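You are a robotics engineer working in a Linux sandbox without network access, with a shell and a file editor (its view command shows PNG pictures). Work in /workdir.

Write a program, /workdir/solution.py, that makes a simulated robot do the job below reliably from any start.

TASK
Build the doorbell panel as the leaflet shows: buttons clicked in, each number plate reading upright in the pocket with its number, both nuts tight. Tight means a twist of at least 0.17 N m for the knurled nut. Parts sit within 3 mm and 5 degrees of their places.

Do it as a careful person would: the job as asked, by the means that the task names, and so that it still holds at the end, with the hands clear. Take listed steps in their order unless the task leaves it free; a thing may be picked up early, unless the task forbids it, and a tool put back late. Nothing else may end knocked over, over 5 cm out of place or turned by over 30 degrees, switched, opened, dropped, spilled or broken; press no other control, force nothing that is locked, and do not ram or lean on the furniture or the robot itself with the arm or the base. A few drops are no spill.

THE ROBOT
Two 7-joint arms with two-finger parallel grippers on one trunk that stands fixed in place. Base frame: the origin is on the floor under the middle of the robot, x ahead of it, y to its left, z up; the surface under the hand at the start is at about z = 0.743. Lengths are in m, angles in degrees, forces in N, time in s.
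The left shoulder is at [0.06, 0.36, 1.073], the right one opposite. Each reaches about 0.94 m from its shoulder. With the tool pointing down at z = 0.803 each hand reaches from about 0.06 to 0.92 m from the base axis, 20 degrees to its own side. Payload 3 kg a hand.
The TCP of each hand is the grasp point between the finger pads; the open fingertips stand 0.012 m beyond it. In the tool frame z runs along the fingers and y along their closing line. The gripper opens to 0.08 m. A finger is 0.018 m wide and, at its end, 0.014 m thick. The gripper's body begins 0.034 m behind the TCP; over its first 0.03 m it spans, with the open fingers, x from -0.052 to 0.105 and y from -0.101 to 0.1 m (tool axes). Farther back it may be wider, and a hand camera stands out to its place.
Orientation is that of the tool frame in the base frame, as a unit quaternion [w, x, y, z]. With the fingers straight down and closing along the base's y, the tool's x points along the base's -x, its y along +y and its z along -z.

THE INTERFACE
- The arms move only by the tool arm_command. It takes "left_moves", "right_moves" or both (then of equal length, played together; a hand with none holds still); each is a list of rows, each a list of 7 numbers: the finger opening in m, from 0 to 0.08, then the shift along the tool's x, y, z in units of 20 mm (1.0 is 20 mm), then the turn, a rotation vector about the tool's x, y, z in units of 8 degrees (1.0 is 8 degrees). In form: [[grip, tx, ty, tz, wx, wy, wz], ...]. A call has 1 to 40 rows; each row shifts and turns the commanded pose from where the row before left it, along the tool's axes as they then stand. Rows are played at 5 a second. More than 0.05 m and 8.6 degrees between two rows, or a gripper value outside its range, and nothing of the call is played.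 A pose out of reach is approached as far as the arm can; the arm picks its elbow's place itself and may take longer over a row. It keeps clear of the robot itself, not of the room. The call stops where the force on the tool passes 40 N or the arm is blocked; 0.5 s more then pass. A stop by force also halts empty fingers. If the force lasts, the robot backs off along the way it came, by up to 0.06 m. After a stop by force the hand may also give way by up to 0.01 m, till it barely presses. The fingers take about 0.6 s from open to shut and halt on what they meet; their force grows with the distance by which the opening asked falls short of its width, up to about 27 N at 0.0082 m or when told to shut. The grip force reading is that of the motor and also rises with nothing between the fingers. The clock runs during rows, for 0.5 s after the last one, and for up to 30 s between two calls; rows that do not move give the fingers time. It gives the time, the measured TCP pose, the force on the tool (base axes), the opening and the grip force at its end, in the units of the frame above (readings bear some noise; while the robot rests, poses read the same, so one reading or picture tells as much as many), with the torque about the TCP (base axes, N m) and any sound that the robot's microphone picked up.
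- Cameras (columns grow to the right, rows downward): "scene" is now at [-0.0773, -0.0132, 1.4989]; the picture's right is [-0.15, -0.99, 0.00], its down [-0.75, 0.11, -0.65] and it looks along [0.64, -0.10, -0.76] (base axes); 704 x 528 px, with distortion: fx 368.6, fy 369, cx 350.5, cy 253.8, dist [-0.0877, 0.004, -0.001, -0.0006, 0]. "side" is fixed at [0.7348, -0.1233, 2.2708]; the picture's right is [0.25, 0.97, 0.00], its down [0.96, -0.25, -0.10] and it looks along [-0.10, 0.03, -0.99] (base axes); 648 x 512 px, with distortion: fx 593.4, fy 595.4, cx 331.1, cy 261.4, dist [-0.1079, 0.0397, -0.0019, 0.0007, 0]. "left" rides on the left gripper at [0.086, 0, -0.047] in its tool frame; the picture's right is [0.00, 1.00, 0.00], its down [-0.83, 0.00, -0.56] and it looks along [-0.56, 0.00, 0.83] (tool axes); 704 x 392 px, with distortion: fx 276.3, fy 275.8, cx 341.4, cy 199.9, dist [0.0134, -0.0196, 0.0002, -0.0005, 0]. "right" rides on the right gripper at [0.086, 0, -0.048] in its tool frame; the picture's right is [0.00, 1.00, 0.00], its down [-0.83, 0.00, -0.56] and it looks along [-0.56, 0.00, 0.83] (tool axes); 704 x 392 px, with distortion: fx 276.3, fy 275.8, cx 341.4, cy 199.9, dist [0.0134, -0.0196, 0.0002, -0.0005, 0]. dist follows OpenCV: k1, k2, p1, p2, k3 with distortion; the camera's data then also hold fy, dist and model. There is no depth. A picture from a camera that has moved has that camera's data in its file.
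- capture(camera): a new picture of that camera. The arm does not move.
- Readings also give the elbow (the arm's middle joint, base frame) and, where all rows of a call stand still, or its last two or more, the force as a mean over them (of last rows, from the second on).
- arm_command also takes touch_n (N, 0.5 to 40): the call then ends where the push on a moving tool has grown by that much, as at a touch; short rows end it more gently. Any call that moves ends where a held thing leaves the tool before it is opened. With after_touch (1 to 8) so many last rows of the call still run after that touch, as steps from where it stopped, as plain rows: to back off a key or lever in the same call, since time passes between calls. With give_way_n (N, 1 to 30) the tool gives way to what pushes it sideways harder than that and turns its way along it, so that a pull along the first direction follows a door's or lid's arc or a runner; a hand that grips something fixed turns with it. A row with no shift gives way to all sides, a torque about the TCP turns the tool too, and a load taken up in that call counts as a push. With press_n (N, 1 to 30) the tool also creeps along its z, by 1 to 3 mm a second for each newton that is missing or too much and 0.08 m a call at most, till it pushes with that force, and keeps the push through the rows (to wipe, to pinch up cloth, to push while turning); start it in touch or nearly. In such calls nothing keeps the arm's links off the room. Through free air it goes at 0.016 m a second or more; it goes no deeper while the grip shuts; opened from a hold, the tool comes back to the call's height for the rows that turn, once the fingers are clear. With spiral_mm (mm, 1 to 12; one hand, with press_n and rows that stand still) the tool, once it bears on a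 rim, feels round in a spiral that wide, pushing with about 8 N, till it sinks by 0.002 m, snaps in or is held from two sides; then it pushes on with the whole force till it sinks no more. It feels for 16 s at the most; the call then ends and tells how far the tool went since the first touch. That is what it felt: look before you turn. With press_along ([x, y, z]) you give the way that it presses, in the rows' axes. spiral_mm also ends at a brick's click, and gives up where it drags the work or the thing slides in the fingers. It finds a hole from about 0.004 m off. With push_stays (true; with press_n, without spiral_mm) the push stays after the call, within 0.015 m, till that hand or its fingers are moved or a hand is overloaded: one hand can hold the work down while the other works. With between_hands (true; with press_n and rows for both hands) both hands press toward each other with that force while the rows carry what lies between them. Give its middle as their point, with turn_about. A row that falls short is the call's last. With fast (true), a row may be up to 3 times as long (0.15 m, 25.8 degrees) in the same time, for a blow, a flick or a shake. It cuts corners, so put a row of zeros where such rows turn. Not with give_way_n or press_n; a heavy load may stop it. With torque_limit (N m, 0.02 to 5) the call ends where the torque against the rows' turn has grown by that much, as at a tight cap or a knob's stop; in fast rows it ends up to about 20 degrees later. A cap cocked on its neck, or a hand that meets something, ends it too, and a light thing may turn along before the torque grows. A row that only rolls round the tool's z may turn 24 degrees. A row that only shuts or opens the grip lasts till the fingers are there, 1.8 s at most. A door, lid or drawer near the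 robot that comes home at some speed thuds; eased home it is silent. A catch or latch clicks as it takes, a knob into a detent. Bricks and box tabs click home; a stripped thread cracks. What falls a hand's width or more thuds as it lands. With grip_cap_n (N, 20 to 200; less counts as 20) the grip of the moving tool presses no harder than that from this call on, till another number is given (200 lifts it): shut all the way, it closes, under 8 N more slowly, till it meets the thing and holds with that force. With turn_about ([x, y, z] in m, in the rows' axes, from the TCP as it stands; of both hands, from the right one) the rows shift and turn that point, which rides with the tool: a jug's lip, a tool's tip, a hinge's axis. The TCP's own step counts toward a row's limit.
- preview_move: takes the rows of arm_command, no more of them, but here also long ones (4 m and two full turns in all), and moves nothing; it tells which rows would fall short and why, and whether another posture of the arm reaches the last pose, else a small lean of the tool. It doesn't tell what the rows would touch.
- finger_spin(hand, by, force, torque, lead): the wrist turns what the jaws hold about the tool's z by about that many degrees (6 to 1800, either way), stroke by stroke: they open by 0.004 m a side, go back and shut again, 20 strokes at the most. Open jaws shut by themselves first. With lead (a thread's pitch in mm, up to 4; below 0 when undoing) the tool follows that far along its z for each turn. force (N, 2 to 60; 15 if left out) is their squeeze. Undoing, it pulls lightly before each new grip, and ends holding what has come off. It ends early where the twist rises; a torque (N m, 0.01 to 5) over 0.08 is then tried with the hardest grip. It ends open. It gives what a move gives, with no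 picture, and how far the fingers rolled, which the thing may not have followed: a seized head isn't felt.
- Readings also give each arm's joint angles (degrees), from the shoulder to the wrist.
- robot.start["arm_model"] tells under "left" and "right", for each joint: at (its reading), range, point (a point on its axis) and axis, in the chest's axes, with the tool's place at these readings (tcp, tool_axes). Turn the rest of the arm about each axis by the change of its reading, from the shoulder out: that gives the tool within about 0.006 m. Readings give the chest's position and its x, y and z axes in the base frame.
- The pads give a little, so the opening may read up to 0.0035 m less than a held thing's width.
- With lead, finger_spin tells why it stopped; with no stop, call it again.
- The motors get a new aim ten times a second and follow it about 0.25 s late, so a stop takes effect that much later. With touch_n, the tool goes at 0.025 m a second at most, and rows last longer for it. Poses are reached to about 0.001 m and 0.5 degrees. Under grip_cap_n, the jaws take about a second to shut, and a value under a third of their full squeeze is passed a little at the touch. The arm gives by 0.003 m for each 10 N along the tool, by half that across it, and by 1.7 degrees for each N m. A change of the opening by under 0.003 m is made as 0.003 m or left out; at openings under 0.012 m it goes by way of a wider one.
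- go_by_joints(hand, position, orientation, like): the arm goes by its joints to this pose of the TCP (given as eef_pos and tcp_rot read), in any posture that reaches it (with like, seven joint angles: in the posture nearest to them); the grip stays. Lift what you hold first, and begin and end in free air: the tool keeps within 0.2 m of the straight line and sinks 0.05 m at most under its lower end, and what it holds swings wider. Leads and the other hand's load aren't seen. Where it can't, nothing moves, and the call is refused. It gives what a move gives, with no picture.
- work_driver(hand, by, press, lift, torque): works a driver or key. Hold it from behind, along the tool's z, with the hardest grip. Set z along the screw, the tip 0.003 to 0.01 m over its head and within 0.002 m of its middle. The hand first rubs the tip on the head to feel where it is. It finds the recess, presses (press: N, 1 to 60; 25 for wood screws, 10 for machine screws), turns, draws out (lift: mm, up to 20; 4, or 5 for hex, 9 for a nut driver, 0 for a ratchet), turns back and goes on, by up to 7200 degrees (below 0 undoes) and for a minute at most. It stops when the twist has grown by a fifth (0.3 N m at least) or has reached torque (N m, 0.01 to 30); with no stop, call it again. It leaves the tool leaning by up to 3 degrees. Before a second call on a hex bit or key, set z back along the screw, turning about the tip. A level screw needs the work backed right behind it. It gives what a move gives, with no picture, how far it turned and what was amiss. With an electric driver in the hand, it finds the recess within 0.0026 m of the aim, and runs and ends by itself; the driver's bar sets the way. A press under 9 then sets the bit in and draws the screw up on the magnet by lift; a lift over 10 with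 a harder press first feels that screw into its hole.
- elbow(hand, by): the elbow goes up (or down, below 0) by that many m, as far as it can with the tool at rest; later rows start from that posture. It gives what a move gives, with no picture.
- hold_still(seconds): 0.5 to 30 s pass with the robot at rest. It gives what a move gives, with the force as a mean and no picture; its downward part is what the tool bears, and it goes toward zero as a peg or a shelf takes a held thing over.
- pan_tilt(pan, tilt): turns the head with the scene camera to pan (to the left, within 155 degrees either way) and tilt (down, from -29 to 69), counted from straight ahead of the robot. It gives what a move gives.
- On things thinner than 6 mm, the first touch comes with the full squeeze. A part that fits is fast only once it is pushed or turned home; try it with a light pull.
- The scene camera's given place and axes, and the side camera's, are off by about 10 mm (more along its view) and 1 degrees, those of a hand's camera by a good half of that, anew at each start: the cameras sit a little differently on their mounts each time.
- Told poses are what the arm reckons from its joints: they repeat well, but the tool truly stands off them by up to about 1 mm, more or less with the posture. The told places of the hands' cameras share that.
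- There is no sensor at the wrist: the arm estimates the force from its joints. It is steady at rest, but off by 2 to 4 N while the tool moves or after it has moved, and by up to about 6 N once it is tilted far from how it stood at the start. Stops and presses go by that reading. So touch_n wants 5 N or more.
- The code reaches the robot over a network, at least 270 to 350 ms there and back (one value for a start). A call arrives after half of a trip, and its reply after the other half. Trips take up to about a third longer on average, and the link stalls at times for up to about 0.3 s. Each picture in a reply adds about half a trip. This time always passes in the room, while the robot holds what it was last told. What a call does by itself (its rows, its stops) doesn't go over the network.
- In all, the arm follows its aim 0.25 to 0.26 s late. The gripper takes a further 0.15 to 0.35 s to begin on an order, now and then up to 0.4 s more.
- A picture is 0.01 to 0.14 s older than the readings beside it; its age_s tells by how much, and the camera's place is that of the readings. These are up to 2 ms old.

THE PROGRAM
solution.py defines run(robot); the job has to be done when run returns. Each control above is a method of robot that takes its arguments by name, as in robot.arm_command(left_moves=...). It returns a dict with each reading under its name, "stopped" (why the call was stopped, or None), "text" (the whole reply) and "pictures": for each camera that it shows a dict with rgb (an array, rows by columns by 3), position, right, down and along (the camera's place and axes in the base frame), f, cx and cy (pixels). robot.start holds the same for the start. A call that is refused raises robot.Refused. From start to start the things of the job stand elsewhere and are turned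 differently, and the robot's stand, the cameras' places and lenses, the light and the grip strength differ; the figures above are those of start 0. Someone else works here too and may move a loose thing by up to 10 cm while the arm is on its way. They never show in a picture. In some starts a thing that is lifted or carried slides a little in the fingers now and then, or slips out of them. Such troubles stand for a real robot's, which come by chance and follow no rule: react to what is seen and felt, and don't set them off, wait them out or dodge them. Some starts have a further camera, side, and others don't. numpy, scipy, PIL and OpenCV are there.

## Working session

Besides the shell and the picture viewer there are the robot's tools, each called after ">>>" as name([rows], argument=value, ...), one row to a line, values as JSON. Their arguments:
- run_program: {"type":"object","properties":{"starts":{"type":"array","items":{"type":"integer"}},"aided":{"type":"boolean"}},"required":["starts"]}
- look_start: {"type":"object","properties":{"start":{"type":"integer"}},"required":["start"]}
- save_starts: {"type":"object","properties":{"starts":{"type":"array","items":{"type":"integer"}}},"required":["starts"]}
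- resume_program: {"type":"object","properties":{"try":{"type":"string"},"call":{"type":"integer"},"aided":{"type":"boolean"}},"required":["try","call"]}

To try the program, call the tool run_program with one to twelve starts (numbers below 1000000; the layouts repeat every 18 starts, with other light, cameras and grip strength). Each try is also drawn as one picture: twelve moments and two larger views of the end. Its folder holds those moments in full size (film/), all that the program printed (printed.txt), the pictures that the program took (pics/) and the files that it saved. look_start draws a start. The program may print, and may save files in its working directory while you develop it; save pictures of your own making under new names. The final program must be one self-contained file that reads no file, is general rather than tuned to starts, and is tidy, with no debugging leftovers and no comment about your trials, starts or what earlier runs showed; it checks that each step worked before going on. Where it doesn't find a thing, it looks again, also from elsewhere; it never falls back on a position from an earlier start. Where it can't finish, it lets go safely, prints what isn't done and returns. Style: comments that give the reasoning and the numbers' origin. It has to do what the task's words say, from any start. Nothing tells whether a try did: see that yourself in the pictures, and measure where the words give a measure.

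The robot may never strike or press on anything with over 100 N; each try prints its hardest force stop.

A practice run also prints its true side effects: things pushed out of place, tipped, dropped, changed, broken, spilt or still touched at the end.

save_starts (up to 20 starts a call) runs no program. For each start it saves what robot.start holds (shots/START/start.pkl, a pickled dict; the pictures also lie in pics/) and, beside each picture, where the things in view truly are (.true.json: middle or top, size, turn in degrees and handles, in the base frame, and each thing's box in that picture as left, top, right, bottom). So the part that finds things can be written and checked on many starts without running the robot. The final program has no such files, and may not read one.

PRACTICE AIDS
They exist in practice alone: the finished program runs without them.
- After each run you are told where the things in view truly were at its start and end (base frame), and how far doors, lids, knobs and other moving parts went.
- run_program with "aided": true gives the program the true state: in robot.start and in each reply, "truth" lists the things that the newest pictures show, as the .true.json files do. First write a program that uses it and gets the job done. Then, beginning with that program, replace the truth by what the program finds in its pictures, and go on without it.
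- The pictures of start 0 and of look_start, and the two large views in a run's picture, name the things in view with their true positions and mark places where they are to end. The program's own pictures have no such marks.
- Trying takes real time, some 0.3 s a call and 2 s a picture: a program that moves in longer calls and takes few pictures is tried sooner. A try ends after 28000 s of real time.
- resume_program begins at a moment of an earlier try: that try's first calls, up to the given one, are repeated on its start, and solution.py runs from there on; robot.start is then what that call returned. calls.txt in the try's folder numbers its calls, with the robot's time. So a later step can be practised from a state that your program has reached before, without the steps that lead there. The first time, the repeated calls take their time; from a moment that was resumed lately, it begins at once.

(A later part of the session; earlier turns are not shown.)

>>> run_program(starts=[402,403,404,405,406,407,408,409,410,411,412,413], aided=true)

```text
start 402: the program ran to its end; ended at 681 s after 342 calls; force stops 0; side effects: none; picture: runs/038_start402/film.png
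truly, at the start (base frame, m): round speaker middle [0.62, -0.293, 0.752], turned 92.0 degrees; number plate middle [0.53, -0.201, 0.752], turned -90.0 degrees; number plate middle [0.69, -0.253, 0.752], turned 83.0 degrees; number plate middle [0.737, -0.362, 0.752], turned -96.0 degrees; number plate middle [0.613, -0.223, 0.752], turned -79.0 degrees; number plate middle [0.815, -0.276, 0.752], turned 101.0 degrees; number plate middle [0.575, -0.474, 0.743], turned -2.0 degrees; number plate middle [0.544, -0.291, 0.752], turned -160.0 degrees; number plate middle [0.669, -0.386, 0.752], turned -114.0 degrees; face plate middle [0.555, 0.311, 0.756], turned -85.0 degrees; bell button middle [0.702, 0.387, 0.754], turned -22.0 degrees; bell button middle [0.661, 0.336, 0.754], turned -99.0 degrees; bell button middle [0.793, 0.414, 0.743], turned 95.0 degrees; bell button middle [0.688, 0.264, 0.754], turned -10.0 degrees; bell button middle [0.718, 0.445, 0.754], turned -86.0 degrees; bell button middle [0.742, 0.351, 0.754], turned -85.0 degrees
truly, at the end (base frame, m): round speaker middle [0.541, -0.018, 0.752], turned -25.0 degrees; number plate middle [0.53, -0.201, 0.752], turned -90.0 degrees; number plate middle [0.69, -0.253, 0.752], turned 83.0 degrees; number plate middle [0.737, -0.362, 0.752], turned -96.0 degrees; number plate middle [0.613, -0.223, 0.752], turned -79.0 degrees; number plate middle [0.815, -0.276, 0.752], turned 101.0 degrees; number plate middle [0.575, -0.474, 0.743], turned -2.0 degrees; number plate middle [0.544, -0.291, 0.752], turned -160.0 degrees; number plate middle [0.669, -0.386, 0.752], turned -114.0 degrees; face plate middle [0.555, 0.311, 0.756], turned -85.0 degrees; bell button middle [0.702, 0.387, 0.754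], turned -22.0 degrees; bell button middle [0.661, 0.336, 0.754], turned -99.0 degrees; bell button middle [0.793, 0.414, 0.743], turned 95.0 degrees; bell button middle [0.688, 0.264, 0.754], turned -10.0 degrees; bell button middle [0.718, 0.445, 0.754], turned -86.0 degrees; bell button middle [0.742, 0.351, 0.754], turned -85.0 degrees
Stopped: the speaker can't be brought to its place. Not fitted: speaker, button, button, button, button, button, button, button, button, plate 1, plate 2, plate 3, plate 4, plate 5, plate 6, plate 7, plate 8, face plate, nut, nut.
real 1081 cpu 68 sim 680 calls 342

start 403: the program ran to its end; ended at 1384 s after 543 calls; force stops 1, the hardest at 40 N; side effects: none; picture: runs/038_start403/film.png
truly, at the start (base frame, m): round speaker middle [0.468, -0.359, 0.749], turned 72.0 degrees; number plate middle [0.642, -0.36, 0.749], turned -102.0 degrees; number plate middle [0.591, -0.307, 0.749], turned 126.0 degrees; number plate middle [0.538, -0.282, 0.749], turned 103.0 degrees; number plate middle [0.696, -0.25, 0.749], turned 82.0 degrees; number plate middle [0.69, -0.364, 0.749], turned 90.0 degrees; number plate middle [0.708, -0.437, 0.749], turned 145.0 degrees; number plate middle [0.523, -0.471, 0.74], turned 69.0 degrees; number plate middle [0.444, -0.45, 0.745], turned 46.0 degrees; face plate middle [0.551, 0.283, 0.753], turned -93.0 degrees; bell button middle [0.767, 0.356, 0.75], turned -18.0 degrees; bell button middle [0.665, 0.329, 0.75], turned 46.0 degrees; bell button middle [0.698, 0.222, 0.75], turned -123.0 degrees; bell button middle [0.748, 0.23, 0.75], turned -134.0 degrees; bell button middle [0.74, 0.411, 0.75], turned -95.0 degrees; bell button middle [0.679,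 0.365, 0.75], turned 0.0 degrees
truly, at the end (base frame, m): round speaker middle [0.681, 0.056, 0.773], turned 96.0 degrees; number plate middle [0.695, -0.025, 0.773], turned -93.0 degrees; number plate middle [0.659, -0.023, 0.773], turned -93.0 degrees; number plate middle [0.623, -0.021, 0.773], turned -93.0 degrees; number plate middle [0.587, -0.019, 0.773], turned -93.0 degrees; number plate middle [0.69, -0.118, 0.773], turned -93.0 degrees; number plate middle [0.654, -0.116, 0.773], turned -93.0 degrees; number plate middle [0.618, -0.114, 0.773], turned -93.0 degrees; number plate middle [0.582, -0.112, 0.773], turned -93.0 degrees; face plate middle [0.641, -0.031, 0.783], turned -93.0 degrees; bell button middle [0.621, -0.076, 0.774], turned -49.0 degrees; bell button middle [0.589, 0.019, 0.774], turned -9.0 degrees; bell button middle [0.661, 0.015, 0.774], turned -61.0 degrees; bell button middle [0.625, 0.017, 0.774], turned -160.0 degrees; bell button middle [0.585, -0.074, 0.774], turned -129.0 degrees; bell button middle [0.656, -0.078, 0.774], turned -39.0 degrees
real 2502 cpu 54 sim 1384 calls 543

start 404: the program ran to its end; ended at 1742 s after 699 calls; force stops 1, the hardest at 40 N; side effects: none; picture: runs/038_start404/film.png
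truly, at the start (base frame, m): round speaker middle [0.554, -0.151, 0.748], turned -3.0 degrees; number plate middle [0.492, -0.339, 0.748], turned -118.0 degrees; number plate middle [0.562, -0.222, 0.748], turned 146.0 degrees; number plate middle [0.75, -0.247, 0.748], turned 7.0 degrees; number plate middle [0.712, -0.352, 0.745], turned -128.0 degrees; number plate middle [0.762, -0.184, 0.748], turned 71.0 degrees; number plate middle [0.682, -0.169, 0.748], turned -74.0 degrees; number plate middle [0.629, -0.409, 0.739], turned 131.0 degrees; number plate middle [0.776, -0.331, 0.748], turned 72.0 degrees; face plate middle [0.545, 0.375, 0.752], turned -89.0 degrees; bell button middle [0.789, 0.412, 0.739], turned -88.0 degrees; bell button middle [0.695, 0.392, 0.75], turned 92.0 degrees; bell button middle [0.707, 0.326, 0.75], turned -16.0 degrees; bell button middle [0.673, 0.574, 0.741], turned 23.0 degrees; bell button middle [0.727, 0.474, 0.75], turned -24.0 degrees; bell button middle [0.693, 0.467, 0.75], turned -66.0 degrees
truly, at the end (base frame, m): round speaker middle [0.689, 0.158, 0.772], turned -32.0 degrees; number plate middle [0.708, 0.078, 0.772], turned -90.0 degrees; number plate middle [0.672, 0.077, 0.772], turned -90.0 degrees; number plate middle [0.636, 0.077, 0.772], turned -90.0 degrees; number plate middle [0.6, 0.077, 0.772], turned -89.0 degrees; number plate middle [0.709, -0.015, 0.772], turned -90.0 degrees; number plate middle [0.673, -0.015, 0.772], turned -89.0 degrees; number plate middle [0.637, -0.016, 0.772], turned -89.0 degrees; number plate middle [0.601, -0.016, 0.772], turned -89.0 degrees; face plate middle [0.654, 0.069, 0.782], turned -89.0 degrees; bell button middle [0.672, 0.023, 0.774], turned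 -173.0 degrees; bell button middle [0.635, 0.115, 0.774], turned 67.0 degrees; bell button middle [0.707, 0.116, 0.774], turned -57.0 degrees; bell button middle [0.6, 0.022, 0.774], turned -74.0 degrees; bell button middle [0.636, 0.022, 0.774], turned -62.0 degrees; bell button middle [0.708, 0.023, 0.774], turned -106.0 degrees
real 2966 cpu 99 sim 1742 calls 699

start 405: the program ran to its end; ended at 1843 s after 733 calls; force stops 0; side effects: none; picture: runs/038_start405/film.png
truly, at the start (base frame, m): round speaker middle [0.776, -0.231, 0.764], turned 58.0 degrees; number plate middle [0.774, -0.061, 0.764], turned 100.0 degrees; number plate middle [0.817, -0.017, 0.764], turned -84.0 degrees; number plate middle [0.616, -0.121, 0.764], turned -110.0 degrees; number plate middle [0.667, -0.065, 0.764], turned -78.0 degrees; number plate middle [0.685, -0.171, 0.764], turned 152.0 degrees; number plate middle [0.872, -0.073, 0.764], turned -80.0 degrees; number plate middle [0.678, -0.296, 0.755], turned -36.0 degrees; number plate middle [0.867, -0.003, 0.764], turned 115.0 degrees; face plate middle [0.594, 0.468, 0.768], turned -84.0 degrees; bell button middle [0.727, 0.53, 0.766], turned 85.0 degrees; bell button middle [0.713, 0.613, 0.766], turned 67.0 degrees; bell button middle [0.705, 0.458, 0.766], turned -51.0 degrees; bell button middle [0.718, 0.396, 0.766], turned -81.0 degrees; bell button middle [0.811, 0.544, 0.766], turned 154.0 degrees; bell button middle [0.693, 0.522, 0.766], turned -174.0 degrees
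truly, at the end (base frame, m): round speaker middle [0.758, 0.265, 0.788], turned 128.0 degrees; number plate middle [0.785, 0.186, 0.788], turned -84.0 degrees; number plate middle [0.749, 0.183, 0.788], turned -84.0 degrees; number plate middle [0.713, 0.179, 0.788], turned -84.0 degrees; number plate middle [0.677, 0.174, 0.788], turned -84.0 degrees; number plate middle [0.795, 0.094, 0.788], turned -84.0 degrees; number plate middle [0.759, 0.09, 0.788], turned -84.0 degrees; number plate middle [0.724, 0.087, 0.788], turned -84.0 degrees; number plate middle [0.687, 0.082, 0.788], turned -83.0 degrees; face plate middle [0.732, 0.172, 0.798], turned -84.0 degrees; bell button middle [0.79, 0.132, 0.79], turned 46.0 degrees; bell button middle [0.719, 0.124, 0.79], turned 21.0 degrees; bell button middle [0.744, 0.22, 0.79], turned -10.0 degrees; bell button middle [0.78, 0.224, 0.79], turned -117.0 degrees; bell button middle [0.755, 0.128, 0.79], turned 118.0 degrees; bell button middle [0.673, 0.212, 0.79], turned 159.0 degrees
real 3113 cpu 102 sim 1843 calls 733

start 406: the program ran to its end; ended at 1582 s after 652 calls; force stops 0; side effects: none; picture: runs/038_start406/film.png
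truly, at the start (base frame, m): round speaker middle [0.586, -0.277, 0.764], turned -157.0 degrees; number plate middle [0.784, -0.362, 0.764], turned 14.0 degrees; number plate middle [0.66, -0.217, 0.764], turned -80.0 degrees; number plate middle [0.732, -0.356, 0.764], turned 103.0 degrees; number plate middle [0.526, -0.33, 0.764], turned 9.0 degrees; number plate middle [0.534, -0.21, 0.764], turned -95.0 degrees; number plate middle [0.729, -0.219, 0.764], turned 22.0 degrees; number plate middle [0.613, -0.368, 0.764], turned 126.0 degrees; number plate middle [0.753, -0.444, 0.755], turned -53.0 degrees; face plate middle [0.528, 0.308, 0.768], turned -83.0 degrees; bell button middle [0.638, 0.452, 0.766], turned 179.0 degrees; bell button middle [0.639, 0.334, 0.766], turned 4.0 degrees; bell button middle [0.698, 0.492, 0.757], turned 150.0 degrees; bell button middle [0.783, 0.29, 0.755], turned -86.0 degrees; bell button middle [0.704, 0.357, 0.766], turned -104.0 degrees; bell button middle [0.729, 0.457, 0.766], turned -67.0 degrees
truly, at the end (base frame, m): round speaker middle [0.695, 0.106, 0.788], turned -136.0 degrees; number plate middle [0.722, 0.029, 0.788], turned -84.0 degrees; number plate middle [0.686, 0.025, 0.788], turned -83.0 degrees; number plate middle [0.65, 0.021, 0.788], turned -83.0 degrees; number plate middle [0.615, 0.016, 0.788], turned -83.0 degrees; number plate middle [0.733, -0.063, 0.788], turned -83.0 degrees; number plate middle [0.697, -0.068, 0.788], turned -83.0 degrees; number plate middle [0.661, -0.072, 0.788], turned -83.0 degrees; number plate middle [0.626, -0.076, 0.788], turned -83.0 degrees; face plate middle [0.67, 0.015, 0.798], turned -83.0 degrees; bell button middle [0.692, -0.03, 0.79], turned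 150.0 degrees; bell button middle [0.681, 0.062, 0.79], turned 62.0 degrees; bell button middle [0.621, -0.038, 0.79], turned 24.0 degrees; bell button middle [0.61, 0.054, 0.79], turned -105.0 degrees; bell button middle [0.728, -0.026, 0.79], turned -130.0 degrees; bell button middle [0.656, -0.034, 0.79], turned -116.0 degrees
Trying again: the button has been moved.
Trying again: the button isn't where it was.
real 2765 cpu 61 sim 1582 calls 652

start 407: the program ran to its end; ended at 1470 s after 596 calls; force stops 1, the hardest at 40 N; side effects: none; picture: runs/038_start407/film.png
truly, at the start (base frame, m): round speaker middle [0.417, -0.288, 0.753], turned -87.0 degrees; number plate middle [0.476, -0.521, 0.744], turned -95.0 degrees; number plate middle [0.525, -0.288, 0.753], turned -93.0 degrees; number plate middle [0.655, -0.391, 0.753], turned -29.0 degrees; number plate middle [0.446, -0.436, 0.753], turned 125.0 degrees; number plate middle [0.414, -0.524, 0.744], turned 45.0 degrees; number plate middle [0.607, -0.308, 0.753], turned 124.0 degrees; number plate middle [0.579, -0.395, 0.753], turned -85.0 degrees; number plate middle [0.586, -0.472, 0.753], turned -163.0 degrees; face plate middle [0.511, 0.254, 0.757], turned -96.0 degrees; bell button middle [0.619, 0.277, 0.755], turned -127.0 degrees; bell button middle [0.657, 0.356, 0.755], turned 119.0 degrees; bell button middle [0.727, 0.157, 0.755], turned 151.0 degrees; bell button middle [0.675, 0.224, 0.755], turned 2.0 degrees; bell button middle [0.725, 0.36, 0.755], turned -73.0 degrees; bell button middle [0.669, 0.269, 0.755], turned 147.0 degrees
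truly, at the end (base frame, m): round speaker middle [0.629, 0.021, 0.777], turned -59.0 degrees; number plate middle [0.639, -0.061, 0.777], turned -96.0 degrees; number plate middle [0.603, -0.057, 0.777], turned -96.0 degrees; number plate middle [0.567, -0.053, 0.777], turned -96.0 degrees; number plate middle [0.531, -0.05, 0.777], turned -96.0 degrees; number plate middle [0.629, -0.153, 0.777], turned -96.0 degrees; number plate middle [0.593, -0.15, 0.777], turned -96.0 degrees; number plate middle [0.557, -0.146, 0.777], turned -96.0 degrees; number plate middle [0.521, -0.142, 0.777], turned -96.0 degrees; face plate middle [0.585, -0.064, 0.787], turned -96.0 degrees; bell button middle [0.571, -0.015, 0.779], turned -155.0 degrees; bell button middle [0.597, -0.112, 0.779], turned 77.0 degrees; bell button middle [0.642, -0.023, 0.779], turned 114.0 degrees; bell button middle [0.606, -0.019, 0.779], turned 59.0 degrees; bell button middle [0.561, -0.108, 0.779], turned -116.0 degrees; bell button middle [0.535, -0.012, 0.779], turned 121.0 degrees
Trying again: the right arm finds no clear way.
real 2727 cpu 63 sim 1470 calls 596

start 408: the program ran to its end; ended at 1422 s after 563 calls; force stops 0; side effects: none; picture: runs/038_start408/film.png
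truly, at the start (base frame, m): round speaker middle [0.396, -0.16, 0.761], turned 60.0 degrees; number plate middle [0.552, -0.428, 0.752], turned -142.0 degrees; number plate middle [0.619, -0.363, 0.761], turned -76.0 degrees; number plate middle [0.68, -0.256, 0.761], turned 76.0 degrees; number plate middle [0.601, -0.27, 0.761], turned -148.0 degrees; number plate middle [0.557, -0.16, 0.761], turned -175.0 degrees; number plate middle [0.711, -0.172, 0.761], turned -120.0 degrees; number plate middle [0.444, -0.355, 0.761], turned -150.0 degrees; number plate middle [0.49, -0.239, 0.761], turned -165.0 degrees; face plate middle [0.499, 0.342, 0.765], turned -92.0 degrees; bell button middle [0.733, 0.477, 0.763], turned -113.0 degrees; bell button middle [0.655, 0.364, 0.763], turned -126.0 degrees; bell button middle [0.667, 0.315, 0.763], turned -61.0 degrees; bell button middle [0.711, 0.246, 0.763], turned 96.0 degrees; bell button middle [0.692, 0.419, 0.763], turned -92.0 degrees; bell button middle [0.65, 0.414, 0.763], turned 163.0 degrees
truly, at the end (base frame, m): number plate middle [0.649, 0.037, 0.785], turned -92.0 degrees; number plate middle [0.613, 0.038, 0.785], turned -92.0 degrees; number plate middle [0.577, 0.039, 0.785], turned -92.0 degrees; number plate middle [0.541, 0.04, 0.785], turned -92.0 degrees; number plate middle [0.646, -0.056, 0.785], turned -91.0 degrees; number plate middle [0.61, -0.055, 0.785], turned -91.0 degrees; number plate middle [0.574, -0.054, 0.785], turned -92.0 degrees; number plate middle [0.538, -0.053, 0.785], turned -91.0 degrees; face plate middle [0.595, 0.03, 0.795], turned -92.0 degrees; bell button middle [0.575, -0.015, 0.787], turned -156.0 degrees; bell button middle [0.578, 0.078, 0.787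], turned -153.0 degrees; bell button middle [0.614, 0.077, 0.787], turned -12.0 degrees; bell button middle [0.65, 0.076, 0.787], turned 65.0 degrees; bell button middle [0.611, -0.016, 0.787], turned -129.0 degrees; bell button middle [0.542, 0.078, 0.787], turned 131.0 degrees; bell button middle [0.539, -0.014, 0.787], turned -93.0 degrees
real 2559 cpu 61 sim 1422 calls 563

start 409: the program ran to its end; ended at 1828 s after 739 calls; force stops 3, the hardest at 40 N; side effects: none; picture: runs/038_start409/film.png
truly, at the start (base frame, m): round speaker middle [0.265, -0.582, 0.76], turned 74.0 degrees; number plate middle [0.248, -0.892, 0.754], turned 162.0 degrees; number plate middle [0.316, -0.687, 0.76], turned 144.0 degrees; number plate middle [0.422, -0.827, 0.76], turned 84.0 degrees; number plate middle [0.19, -0.657, 0.76], turned 64.0 degrees; number plate middle [0.355, -0.756, 0.76], turned 104.0 degrees; number plate middle [0.174, -0.809, 0.757], turned 7.0 degrees; number plate middle [0.254, -0.738, 0.76], turned 108.0 degrees; number plate middle [0.301, -0.927, 0.757], turned -97.0 degrees; face plate middle [0.645, -0.254, 0.764], turned -133.0 degrees; bell button middle [0.787, -0.273, 0.761], turned -64.0 degrees; bell button middle [0.837, -0.217, 0.75], turned -43.0 degrees; bell button middle [0.783, -0.429, 0.761], turned 154.0 degrees; bell button middle [0.734, -0.377, 0.761], turned 20.0 degrees; bell button middle [0.837, -0.382, 0.761], turned -171.0 degrees; bell button middle [0.787, -0.322, 0.761], turned 131.0 degrees
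truly, at the end (base frame, m): round speaker middle [0.598, -0.511, 0.784], turned 167.0 degrees; number plate middle [0.557, -0.581, 0.784], turned -133.0 degrees; number plate middle [0.531, -0.556, 0.784], turned -133.0 degrees; number plate middle [0.504, -0.532, 0.784], turned -133.0 degrees; number plate middle [0.478, -0.507, 0.784], turned -133.0 degrees; number plate middle [0.493, -0.649, 0.784], turned -133.0 degrees; number plate middle [0.467, -0.625, 0.784], turned -133.0 degrees; number plate middle [0.441, -0.6, 0.784], turned -133.0 degrees; number plate middle [0.414, -0.576, 0.784], turned -133.0 degrees; face plate middle [0.513, -0.55, 0.794], turned -133.0 degrees; bell button middle [0.493, -0.597, 0.785], turned -104.0 degrees; bell button middle [0.44, -0.548, 0.785], turned 36.0 degrees; bell button middle [0.503, -0.48, 0.785], turned -179.0 degrees; bell button middle [0.53, -0.504, 0.785], turned 6.0 degrees; bell button middle [0.466, -0.572, 0.785], turned -166.0 degrees; bell button middle [0.519, -0.621, 0.785], turned 97.0 degrees
Trying again: the button has been moved.
real 3058 cpu 117 sim 1828 calls 730

start 410: the program ran to its end; ended at 1686 s after 692 calls; force stops 1, the hardest at 40 N; side effects: none; picture: runs/038_start410/film.png
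truly, at the start (base frame, m): round speaker middle [0.464, -0.102, 0.753], turned -83.0 degrees; number plate middle [0.676, -0.156, 0.753], turned 147.0 degrees; number plate middle [0.665, -0.039, 0.753], turned 144.0 degrees; number plate middle [0.683, -0.311, 0.744], turned -121.0 degrees; number plate middle [0.53, -0.133, 0.753], turned 177.0 degrees; number plate middle [0.745, -0.23, 0.753], turned 108.0 degrees; number plate middle [0.575, -0.269, 0.753], turned 61.0 degrees; number plate middle [0.601, -0.066, 0.753], turned -57.0 degrees; number plate middle [0.75, -0.141, 0.753], turned 173.0 degrees; face plate middle [0.456, 0.438, 0.757], turned -83.0 degrees; bell button middle [0.597, 0.563, 0.755], turned 85.0 degrees; bell button middle [0.645, 0.486, 0.755], turned -175.0 degrees; bell button middle [0.802, 0.483, 0.746], turned -71.0 degrees; bell button middle [0.615, 0.446, 0.755], turned -177.0 degrees; bell button middle [0.569, 0.614, 0.744], turned 8.0 degrees; bell button middle [0.576, 0.52, 0.755], turned 18.0 degrees
truly, at the end (base frame, m): round speaker middle [0.621, 0.236, 0.777], turned -84.0 degrees; number plate middle [0.648, 0.159, 0.777], turned -84.0 degrees; number plate middle [0.612, 0.155, 0.777], turned -84.0 degrees; number plate middle [0.577, 0.151, 0.777], turned -83.0 degrees; number plate middle [0.541, 0.147, 0.777], turned -84.0 degrees; number plate middle [0.658, 0.066, 0.777], turned -84.0 degrees; number plate middle [0.623, 0.063, 0.777], turned -83.0 degrees; number plate middle [0.588, 0.058, 0.777], turned -83.0 degrees; number plate middle [0.551, 0.054, 0.777], turned -84.0 degrees; face plate middle [0.596, 0.144, 0.787], turned -84.0 degrees; bell button middle [0.654, 0.104, 0.779], turned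 36.0 degrees; bell button middle [0.572, 0.189, 0.779], turned 148.0 degrees; bell button middle [0.618, 0.1, 0.779], turned -101.0 degrees; bell button middle [0.608, 0.193, 0.779], turned -135.0 degrees; bell button middle [0.583, 0.096, 0.779], turned -47.0 degrees; bell button middle [0.536, 0.184, 0.779], turned -14.0 degrees
real 2933 cpu 80 sim 1686 calls 692

start 411: the program ran to its end; ended at 1630 s after 642 calls; force stops 1, the hardest at 40 N; side effects: none; picture: runs/038_start411/film.png
truly, at the start (base frame, m): round speaker middle [0.774, -0.234, 0.748], turned -137.0 degrees; number plate middle [0.689, -0.366, 0.739], turned -152.0 degrees; number plate middle [0.676, -0.127, 0.748], turned 93.0 degrees; number plate middle [0.822, -0.374, 0.739], turned -9.0 degrees; number plate middle [0.756, -0.107, 0.748], turned -120.0 degrees; number plate middle [0.605, -0.286, 0.748], turned -68.0 degrees; number plate middle [0.855, -0.242, 0.748], turned -39.0 degrees; number plate middle [0.607, -0.215, 0.748], turned -112.0 degrees; number plate middle [0.815, -0.147, 0.748], turned -112.0 degrees; face plate middle [0.63, 0.396, 0.752], turned -90.0 degrees; bell button middle [0.812, 0.41, 0.749], turned 52.0 degrees; bell button middle [0.782, 0.451, 0.749], turned 47.0 degrees; bell button middle [0.81, 0.361, 0.749], turned 134.0 degrees; bell button middle [0.741, 0.303, 0.749], turned 160.0 degrees; bell button middle [0.855, 0.446, 0.749], turned -66.0 degrees; bell button middle [0.742, 0.519, 0.749], turned 65.0 degrees
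truly, at the end (base frame, m): round speaker middle [0.773, 0.177, 0.772], turned -98.0 degrees; number plate middle [0.791, 0.097, 0.772], turned -90.0 degrees; number plate middle [0.755, 0.097, 0.772], turned -90.0 degrees; number plate middle [0.719, 0.096, 0.772], turned -90.0 degrees; number plate middle [0.683, 0.097, 0.772], turned -90.0 degrees; number plate middle [0.791, 0.004, 0.772], turned -90.0 degrees; number plate middle [0.755, 0.004, 0.772], turned -90.0 degrees; number plate middle [0.719, 0.004, 0.772], turned -90.0 degrees; number plate middle [0.683, 0.004, 0.772], turned -89.0 degrees; face plate middle [0.737, 0.088, 0.782], turned -90.0 degrees; bell button middle [0.682, 0.134, 0.774], turned 36.0 degrees; bell button middle [0.755, 0.042, 0.774], turned 16.0 degrees; bell button middle [0.718, 0.135, 0.774], turned 114.0 degrees; bell button middle [0.79, 0.135, 0.774], turned 76.0 degrees; bell button middle [0.719, 0.042, 0.774], turned -33.0 degrees; bell button middle [0.683, 0.041, 0.774], turned 18.0 degrees
real 2930 cpu 96 sim 1630 calls 642

start 412: the program ran to its end; ended at 1611 s after 663 calls; force stops 0; side effects: none; picture: runs/038_start412/film.png
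truly, at the start (base frame, m): round speaker middle [0.531, -0.142, 0.764], turned -85.0 degrees; number plate middle [0.772, -0.308, 0.762], turned -99.0 degrees; number plate middle [0.647, -0.103, 0.764], turned 103.0 degrees; number plate middle [0.598, -0.298, 0.764], turned 24.0 degrees; number plate middle [0.601, -0.193, 0.764], turned 83.0 degrees; number plate middle [0.677, -0.178, 0.764], turned 125.0 degrees; number plate middle [0.73, -0.245, 0.764], turned 90.0 degrees; number plate middle [0.68, -0.316, 0.762], turned -129.0 degrees; number plate middle [0.8, -0.124, 0.764], turned -23.0 degrees; face plate middle [0.541, 0.398, 0.768], turned -85.0 degrees; bell button middle [0.648, 0.544, 0.765], turned 76.0 degrees; bell button middle [0.762, 0.487, 0.765], turned 39.0 degrees; bell button middle [0.717, 0.614, 0.756], turned 46.0 degrees; bell button middle [0.755, 0.58, 0.755], turned 2.0 degrees; bell button middle [0.707, 0.479, 0.765], turned 20.0 degrees; bell button middle [0.637, 0.472, 0.765], turned -101.0 degrees
truly, at the end (base frame, m): round speaker middle [0.701, 0.192, 0.788], turned -82.0 degrees; number plate middle [0.725, 0.113, 0.788], turned -85.0 degrees; number plate middle [0.69, 0.111, 0.788], turned -85.0 degrees; number plate middle [0.653, 0.108, 0.788], turned -85.0 degrees; number plate middle [0.618, 0.103, 0.788], turned -85.0 degrees; number plate middle [0.734, 0.02, 0.788], turned -85.0 degrees; number plate middle [0.698, 0.018, 0.788], turned -85.0 degrees; number plate middle [0.661, 0.015, 0.788], turned -85.0 degrees; number plate middle [0.625, 0.012, 0.788], turned -85.0 degrees; face plate middle [0.673, 0.101, 0.798], turned -85.0 degrees; bell button middle [0.73, 0.059, 0.789], turned 32.0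 degrees; bell button middle [0.614, 0.142, 0.789], turned 2.0 degrees; bell button middle [0.622, 0.049, 0.789], turned -58.0 degrees; bell button middle [0.658, 0.052, 0.789], turned -150.0 degrees; bell button middle [0.65, 0.145, 0.789], turned -9.0 degrees; bell button middle [0.722, 0.151, 0.789], turned -153.0 degrees
Trying again: the left arm gets no look at the nut.
Trying again: the left arm gets no look at the nut.
Trying again: the left arm gets no look at the nut.
Trying again: the left arm gets no look at the nut.
Trying again: the left arm gets no look at the nut.
Trying again: the left arm gets no look at the nut.
Trying again: the left arm gets no look at the nut.
Trying again: the left arm gets no look at the nut.
Stopped: the left arm gets no look at the nut. Not fitted: nut.
real 2670 cpu 125 sim 1611 calls 663

start 413: the program ran to its end; ended at 1443 s after 594 calls; force stops 0; side effects: none; picture: runs/038_start413/film.png
truly, at the start (base frame, m): round speaker middle [0.575, -0.484, 0.741], turned -30.0 degrees; number plate middle [0.462, -0.386, 0.75], turned 97.0 degrees; number plate middle [0.703, -0.421, 0.749], turned -66.0 degrees; number plate middle [0.717, -0.337, 0.75], turned 132.0 degrees; number plate middle [0.54, -0.214, 0.75], turned 123.0 degrees; number plate middle [0.641, -0.335, 0.75], turned 18.0 degrees; number plate middle [0.723, -0.22, 0.75], turned -145.0 degrees; number plate middle [0.478, -0.285, 0.75], turned 102.0 degrees; number plate middle [0.629, -0.208, 0.75], turned 61.0 degrees; face plate middle [0.484, 0.29, 0.754], turned -87.0 degrees; bell button middle [0.635, 0.382, 0.751], turned 34.0 degrees; bell button middle [0.686, 0.428, 0.751], turned 2.0 degrees; bell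 button middle [0.704, 0.307, 0.751], turned 97.0 degrees; bell button middle [0.675, 0.479, 0.742], turned 57.0 degrees; bell button middle [0.655, 0.439, 0.751], turned -157.0 degrees; bell button middle [0.593, 0.386, 0.751], turned -33.0 degrees
truly, at the end (base frame, m): round speaker middle [0.636, 0.078, 0.774], turned 14.0 degrees; number plate middle [0.657, -0.002, 0.774], turned -87.0 degrees; number plate middle [0.621, -0.004, 0.774], turned -87.0 degrees; number plate middle [0.585, -0.006, 0.774], turned -87.0 degrees; number plate middle [0.549, -0.007, 0.774], turned -87.0 degrees; number plate middle [0.662, -0.094, 0.774], turned -87.0 degrees; number plate middle [0.626, -0.096, 0.774], turned -87.0 degrees; number plate middle [0.59, -0.098, 0.774], turned -87.0 degrees; number plate middle [0.554, -0.1, 0.774], turned -87.0 degrees; face plate middle [0.605, -0.013, 0.784], turned -87.0 degrees; bell button middle [0.66, -0.057, 0.775], turned -7.0 degrees; bell button middle [0.588, -0.06, 0.775], turned -52.0 degrees; bell button middle [0.583, 0.033, 0.775], turned 77.0 degrees; bell button middle [0.552, -0.062, 0.775], turned -3.0 degrees; bell button middle [0.624, -0.058, 0.775], turned 147.0 degrees; bell button middle [0.547, 0.031, 0.775], turned -65.0 degrees
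Trying again: the button has been moved.
Trying again: the button isn't where it was.
real 2577 cpu 60 sim 1443 calls 594
```

```bash
cd /workdir && grep -v "arm_command\|go_by\|  find" runs/038_start402/trace.txt | cut -c1-210 | head -32; echo; grep -v "arm_command\|go_by\|  find" runs/038_start412/trace.txt | head -5 | cut -c1-200; sed -n '/STEP 18/,$p' runs/038_start412/trace.txt | grep -v "arm_command\|go_by" | cut -c1-250 | head -40; grep NOWAY runs/038_start407/trace.txt | cut -c1-500
```

```text
[0 0s] panel 0.7338631749153137
[25 49s] calibrated left 12 [  6.1612 -15.7194  -7.0286   0.5752   0.1909 -25.1278  -4.1982   0.7727  -8.2303   5.2278   7.5369  -2.5878]
[29 56s] leaflet [ 0.0673  0.1855  1.     -0.0067]
[54 103s] calibrated right 12 [ -0.0799   0.4602  -0.1495  -0.3888   0.2519   1.6599  -0.8836   0.9899 -10.9301  -2.312   -6.0016   7.6934]
[79 139s] === STEP 0 speaker
[84 158s] inspect speaker 2 [299.9 -88.8 -22.3] tilt 0 q 0.74 [(1.38, 0), (0.49, 90), (0.5, 90), (1.35, 1)]
[84 158s] PLAN speaker right ('stage', 39, 0, np.float64(0.06))
[86 163s] last look edge 0.93 colour 1.07
[87 166s] at grasp [ 0.2778 -0.0465  0.0475] 8
[89 170s] set down [ 0.02   -0.17   -0.0139] heading 0 tilt 0
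[98 188s] inspect speaker 2 [  19.3 -169.6  -22.5] tilt 0 q 0.80 [(1.46, 0), (0.58, 90), (0.54, 90), (1.39, 1)]
[98 188s] PLAN speaker right ('stage', 36, 0, np.float64(0.06))
[100 193s] last look edge 0.90 colour 1.10
[101 196s] at grasp [-0.7288 -0.3259  0.2659] 8
[103 199s] set down [ 0.02   -0.145  -0.0136] heading -40 tilt 0
[112 217s] inspect speaker 2 [  19.6 -145.9  -22.4] tilt 0 q 0.78 [(1.41, 0), (0.57, 90), (0.52, 90), (1.38, 3)]
[112 217s] PLAN speaker right ('stage', 37, 0, np.float64(0.06))
[114 222s] last look edge 0.89 colour 1.13
[115 225s] at grasp [-0.3155  0.5612  0.6485] 8
[117 228s] set down [ 0.02   -0.17   -0.0133] heading 0 tilt 0
[126 244s] inspect speaker 2 [  19.5 -170.3  -22.4] tilt 0 q 0.82 [(1.48, 0), (0.59, 90), (0.55, 90), (1.4, 3)]
[126 244s] PLAN speaker right ('stage', 34, 0, np.float64(0.06))
[128 249s] last look edge 0.93 colour 1.09
[129 252s] at grasp [-0.0006 -0.3296  0.2786] 8
[131 256s] set down [ 0.02   -0.17   -0.0137] heading 0 tilt 0
[140 272s] inspect speaker 2 [  20.1 -169.1  -22.4] tilt 0 q 0.82 [(1.48, 0), (0.58, 90), (0.53, 90), (1.43, 2)]
[140 272s] PLAN speaker right ('stage', 26, 0, np.float64(0.06))
[142 277s] last look edge 0.89 colour 1.08
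[143 280s] at grasp [ 0.3063  0.6797 -0.4079] 8
[145 283s] set down [ 0.02   -0.17   -0.0144] heading 0 tilt 0
[154 299s] inspect speaker 2 [  19.2 -171.2  -22.3] tilt 0 q 0.81 [(1.46, 0), (0.55, 90), (0.54, 90), (1.46, 2)]
[154 299s] PLAN speaker right ('stage', 30, 0, np.float64(0.06))

[0 0s] panel 0.7010782957077026
[25 47s] calibrated left 12 [  1.4818  -7.803    3.1473   0.6578  -0.3513 -20.6317   3.9638  -0.7776  -9.7242  -3.4251  -0.9505   3.0098]
[29 54s] leaflet [-0.039   0.218   0.9867 -0.1624]
[54 106s] calibrated right 11 [  0.3842   0.2189   1.0553   1.0675  -0.2752   1.5636   1.0062  -3.3561   2.0978   5.4935 -16.389    0.1157]
[79 144s] === STEP 0 speaker
[603 1323s] === STEP 18 nut
[608 1335s] inspect nut 2 [ 322.9 -192.1  -22. ] tilt 0 q 0.88 [(1.1, 43), (1.02, 43), (1.44, 0), (1.42, 8)]
[608 1335s] PLAN nut right ('stage', 10, 0, np.float64(0.0386))
[610 1339s] last look edge 0.81 colour 0.77
[611 1342s] at grasp [-0.1113  0.5797  0.4259] 8
[613 1345s] set down [ 0.02   -0.145  -0.0126] heading -20 tilt 0
[623 1367s] inspect nut 2 [  20.1 -145.2  -21.9] tilt 0 q 0.88 [(1.45, 0), (1.12, 180), (1.21, 43), (1.44, 4)]
[623 1367s] PLAN nut left ('direct', -34, 0, np.float64(0.0386))
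[625 1370s] last look edge 0.83 colour 0.60
[626 1373s] at grasp [ 0.3988 -0.0214  0.6409] 8
[631 1385s] inserted nut short -0.9 [ 0.1837 -0.0277]
[636 1458s]     finger_spin {'hand': 'left', 'by': 1800, 'lead': 1.0, 'torque': 0.27} [0.6213, 0.2147, 0.8125] F [0.6, 0.6, 0.6] gap 0.0374 0.1 q [-32, 42, 46, 118, -48, 41, -194] | {'fingers rolled': '1170.0', 'strokes': '7'}
[636 1458s] spun [-0.0467 -0.8111 16.7969]
[641 1473s] top 8 [-0.3655  0.035   3.7964] None
[645 1551s]     finger_spin {'hand': 'left', 'by': 1800, 'lead': 1.0, 'torque': 0.27} [0.6212, 0.2146, 0.8081] F [0.3, 0.2, -0.7] gap 0.0383 0.1 q [-19, 36, 33, 119, -34, 35, -125] | {'fingers rolled': '1089.0', 'strokes': '8'}
[645 1551s] spun [ 0.0473 -0.9209 12.397 ]
[650 1564s] top 8 [0.5414 0.0579 0.997 ] None
[655 1574s] TWIST stopped in row 5 (left hand): the torque grew by the amount asked; the commanded pose is now the measured one -14.41259404808473
[656 1575s] STANDS True -21.563907573953884
[658 1578s] === STEP 19 nut
[658 1578s] TROUBLE the left arm gets no look at the nut
[658 1578s] TROUBLE the left arm gets no look at the nut
[658 1578s] TROUBLE the left arm gets no look at the nut
[658 1578s] TROUBLE the left arm gets no look at the nut
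[658 1578s] TROUBLE the left arm gets no look at the nut
[658 1578s] TROUBLE the left arm gets no look at the nut
[658 1578s] TROUBLE the left arm gets no look at the nut
[658 1578s] TROUBLE the left arm gets no look at the nut
[658 1578s] TROUBLE the left arm gets no look at the nut
[361 731s] NOWAY here 0.023 there 0.004 spare -0.009 box5 0.022 row 0/1 sphere 61 at [ 0.52 -0.07  0.15] | box5 -0.006 row 11/20 sphere 81 at [ 0.53 -0.12  0.19] from [ 0.442  -0.0909  0.0839] to [ 0.4765 -0.1206  0.0088] [ 10.   6. -23. 148. -27.  39.  33.] [array([-25.,  15.,   0., 156.,  -0.,   9., 110.]), array([ 26.,  22., -40., 152.,  53.,  18.,  72.]), array([ -76.,   22.,   40.,  152.,  -53.,   18., -211.])] -18.00103451438029 -129.2636943686387
[362 735s] NOWAY here 0.069 there 0.004 spare -0.008 box7 0.069 row 0/3 sphere 36 at [ 0.46 -0.18  0.35] | box5 -0.005 row 16/21 sphere 33 at [ 0.55 -0.06  0.15] from [ 0.3743 -0.1502  0.2478] to [ 0.4765 -0.1206  0.0088] [ 15. -38. -25. 159. -18.  58.  14.] [array([-25.,  15.,   0., 156.,  -0.,   9., 110.]), array([ 26.,  22., -40., 152.,  53.,  18.,  72.]), array([ -76.,   22.,   40.,  152.,  -53.,   18., -211.])] -4.07124325117022 -129.2636943686387
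```

```bash
cd /workdir && ls && ls runs 2>/dev/null | tail -15; cat dev/lib.py; wc -l src/*.py
```

```text
dev
pics
runs
shots
solution.py
src
start0
tmp
036_start311
037_start304
037_start309
038_start402
038_start403
038_start404
038_start405
038_start406
038_start407
038_start408
038_start409
038_start410
038_start411
038_start412
038_start413
"""Loads the sources for offline work."""
import glob, pickle, json, os, sys, time
for _f in sorted(glob.glob('/workdir/src/*.py')): exec(compile(open(_f).read(), _f, 'exec'))
np.set_printoptions(precision=3, suppress=True, linewidth=200)
VERBOSE = [False]
def log(*a):
    if VERBOSE[0]: print(*a)
def keep(*a): pass
def chaos(*a): pass
def read_log(run):
    f = open(f'/workdir/runs/{run}/log.pkl', 'rb'); out = []
    while True:
        try: out.append(pickle.load(f))
        except EOFError: return out
def decoded(o):
    if isinstance(o, dict) and o.get('pictures'):
        o = dict(o); o['pictures'] = {n: dict(p, rgb=cv2.imdecode(np.frombuffer(p['rgb'], np.uint8), 1)) if isinstance(p['rgb'], bytes) else p for n, p in o['pictures'].items()}
    return o
def save(n, im): cv2.imwrite(f'/workdir/tmp/{n}.png', np.clip(im, 0, 255).astype(np.uint8)[:, :, ::-1] if im.ndim == 3 else im)
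def tile(ims, cols):
    h = max(i.shape[0] for i in ims); w = max(i.shape[1] for i in ims)
    ims = [cv2.copyMakeBorder(np.ascontiguousarray(i), 0, h - i.shape[0], 0, w - i.shape[1], 0) for i in ims]
    while len(ims) % cols: ims.append(np.zeros_like(ims[0]))
    return np.vstack([np.hstack(ims[i:i + cols]) for i in range(0, len(ims), cols)])
def label(im, t, y=12):
    im = np.ascontiguousarray(im); cv2.putText(im, t, (3, y), 0, 0.42, (0, 0, 0), 3); cv2.putText(im, t, (3, y), 0, 0.42, (255, 255, 0), 1); return im
class Refused(Exception): pass
class DryRobot:
    """Follows rows exactly; for checking plans without the simulator."""
    Refused = Refused
    def __init__(s, start):
        s.start = pickle.load(open(f'/workdir/shots/{start}/start.pkl', 'rb')); s.state = {k: v for k, v in s.start.items() if k != 'pictures'}
        s.kin = {n: Kinematics(s.start, n) for n in ('left', 'right')}; s.t = 0
    def arm_command(s, **k):
        n = 'left' if 'left_moves' in k else 'right'; st = s.state = dict(s.state)
        T = pose(st[n + '_eef_pos'], Rotation.from_quat(np.roll(st[n + '_tcp_rot'], -1)).as_matrix())
        path = []
        for r in np.array(k[n + '_moves']):
            assert length(r[1:4]) <= 2.5 and length(r[4:]) * 8 <= 8.6, r
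            T = T @ pose(r[1:4] * .02, Rotation.from_rotvec(np.radians(r[4:] * 8)).as_matrix()); s.t += .2; path.append(T)
        s.t += .8; s.calls = getattr(s, 'calls', 0) + 1
        st[n + '_eef_pos'] = T[:3, 3]; st[n + '_tcp_rot'] = np.roll(Rotation.from_matrix(T[:3, :3]).as_quat(), 1); st[n + '_joint angles'] = s.kin[n].follow(np.array(st[n + '_joint angles']), np.array(path))[0][-1]
        return st
    def go_by_joints(s, hand, position, orientation, like):
        s.state = dict(s.state); s.state[hand + '_joint angles'] = np.array(like); s.t += 1.5; s.postures = getattr(s, 'postures', 0) + 1; return s.state
GATHER = ['010_start0'] + [f'011_start{s}' for s in (1, 2, 3, 4, 6, 7, 8, 9, 10, 11, 14, 16)] + ['009_start13']
def load_views(run, base=None):
    L = read_log(run); st = last = L[0][2]; views = []
    if base: st = pickle.load(open(f'/workdir/runs/{base}/log.pkl', 'rb'))[2]
    for i, (n, k, o) in enumerate(L):
        if n == 'capture' and k['camera'] in ('left', 'right'):
            s = k['camera']; v = View(decoded(o)['pictures'][s]); v.side = s; v.index = i
            v.joints = np.array(last[s + '_joint angles']); v.gap = last[s + '_finger_gap']
            t0 = pose(st[s + '_eef_pos'], Rotation.from_quat(np.roll(st[s + '_tcp_rot'], -1)).as_matrix())
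            v.told_tool = v.told @ inverse(inverse(t0) @ View(st['pictures'][s]).told)
            v.read_tool = pose(last[s + '_eef_pos'], Rotation.from_quat(np.roll(last[s + '_tcp_rot'], -1)).as_matrix())
            views.append(v)
        if isinstance(o, dict) and 'left_eef_pos' in o: last = o
    return st, views
def gathered(run):
    st, views = load_views(run); d = pickle.load(open(f'/workdir/runs/{run}/prep.pkl', 'rb'))
    for v, (c, t, k) in zip(views, d['cams']): v.camera, v.tool, v.calib = c, t, k
    for side in ('left', 'right'):
        vs = [v for v in views if v.side == side]
        if vs:
            c = colour_cast(vs[:10])
            for v in vs: v.cast = c
    return views, d['truth']
def later_views(run, base):
    st, views = load_views(run, base); d = pickle.load(open(f'/workdir/runs/{base}/prep.pkl', 'rb'))
    casts = {v.side: v.cast for v in gathered(base)[0]}
    for v in views:
        c = Calibration(d['cal'][v.side][0]); c.values = d['cal'][v.side][1]; c.apply(v); v.cast = casts[v.side]
    return views, d['truth']
def crop(v, p, half, size=300, draw=None):
    """A virtual camera turned toward p, showing +-half metres."""
    p = np.array(p, float); z = unit(p - v.eye); x = unit(np.cross(z, v.camera[:3, 1])); y = np.cross(z, x)
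    g = np.linspace(-half, half, size); P = p + g[None, :, None] * x + g[:, None, None] * y
    im = np.ascontiguousarray(sample(v.rgb, v.project(P), cv2.INTER_CUBIC))
    for pts, col in (draw or []):
        r = pts - v.eye; r = r * (length(p - v.eye) / (r @ z))[:, None]
        for a, b in zip((r @ x / half + 1) * (size - 1) / 2, (r @ y / half + 1) * (size - 1) / 2): cv2.circle(im, (int(a * 8), int(b * 8)), 5, col, -1, cv2.LINE_AA, 3)
    return im

PAL = np.array([(60,60,90),(110,120,110),(255,255,160),(255,255,255),(190,190,190),(0,0,0),(255,0,0),(255,140,0),(200,180,0),(0,200,0),(0,200,200),(0,0,255),(150,0,220),(255,130,200)], np.uint8)

def culprit(arm, joints, reached=None):
    if reached is not None and not reached.all(): return 'unreached at %d/%d %s' % (np.argmin(reached), len(reached), joints[np.argmin(reached)].round())
    c, r = arm.spheres(joints); o, sz = arm.other.spheres(arm.other.read('joint angles')); large = sz > .02
    opts = {'other': (length(c[:, :, None] - o[large]) - sz[large] - .06).min(2) - r, 'room': arm.room.clearance(c) - r + 1e-6}
    for i, (lo, hi) in enumerate(FURNITURE): opts['box%d' % i] = box_distance(c, lo, hi) - r
    k = min(opts, key=lambda k: opts[k].min()); i, j = np.unravel_index(np.argmin(opts[k]), opts[k].shape)
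    return '%s %.3f row %d/%d sphere %d at %s' % (k, opts[k].min(), i, len(joints), j, c[i, j].round(2))

def kept(run, tags=None):
    """The records of keep(), with their views rebuilt."""
    L = [e for e in read_log(run) if not isinstance(e[2], str)]; f = open(f'/workdir/runs/{run}/keep.pkl', 'rb'); out = []; SH = {s.name: s for s in KIT}
    P = {a['side']: a['panel'] for a in pickle.load(open(glob.glob(f'/workdir/runs/{run}/state_*.pkl')[0], 'rb'))['arms']}
    while True:
        try: r = pickle.load(f)
        except EOFError: return out
        if tags and r['tag'] not in tags: continue
        vs = []
        for d in r['views']:
            n, k, o = L[d['n']]; v = View(decoded(o)['pictures'][k['camera']]); v.side = k['camera']; v.truth = o.get('truth')
            v.camera, v.tool, v.gap, v.cast, v.n = d['camera'], d['tool'], d['gap'], d['cast'], d['n']; v.panel = P[v.side]; vs.append(v)
        out.append(dict(r, views=vs, shape=SH[r['name']], run=run))
def outline(shape, frame, v):
    return placed(frame, shape.visible_edges(placed(inverse(frame), v.eye[None])[0])[0])
def inventory_at(run, step):
    st = pickle.load(open(f'/workdir/runs/{run}/state_{step}.pkl', 'rb')); SH = {s.name: s for s in KIT}
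    room = Room(); room.leaflet = st['leaflet']; inv = Inventory(room)
    inv.loose, inv.fitted = ([Part(SH[n], f) for n, f, _ in st[k]] for k in ('loose', 'fitted')); return inv
def job_at(run, step):
    """A dry job in the state of a checkpoint."""
    S = pickle.load(open(f'/workdir/runs/{run}/state_{step}.pkl', 'rb')); r = DryRobot(0); r.start = S['start'] or pickle.load(open(f'/workdir/runs/{run}/log.pkl', 'rb'))[2]
    r.kin = {n: Kinematics(r.start, n) for n in ('left', 'right')}; job = Job(r); job.inventory = inventory_at(run, step); job.room = job.inventory.room; job.room.margin = .015
    arms = [Arm(r, a['side'], job.room, a['panel']) for a in S['arms']]; arms[0].other, arms[1].other = arms[1], arms[0]
    for arm, a in zip(arms, S['arms']): arm.rest, arm.ready, arm.reading, arm.commanded = a['rest'], a['ready'], a['reading'], a['commanded']
    job.arms = [a for a in arms if a.ready]; return job
   161 src/10_geometry.py
   237 src/20_view.py
    76 src/22_colour.py
    62 src/25_calibration.py
   156 src/30_shapes.py
    40 src/32_fit.py
   226 src/34_find.py
   115 src/36_bench.py
   171 src/40_arm.py
   364 src/45_motion.py
   200 src/50_plan.py
   526 src/60_job.py
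  2334 total
```

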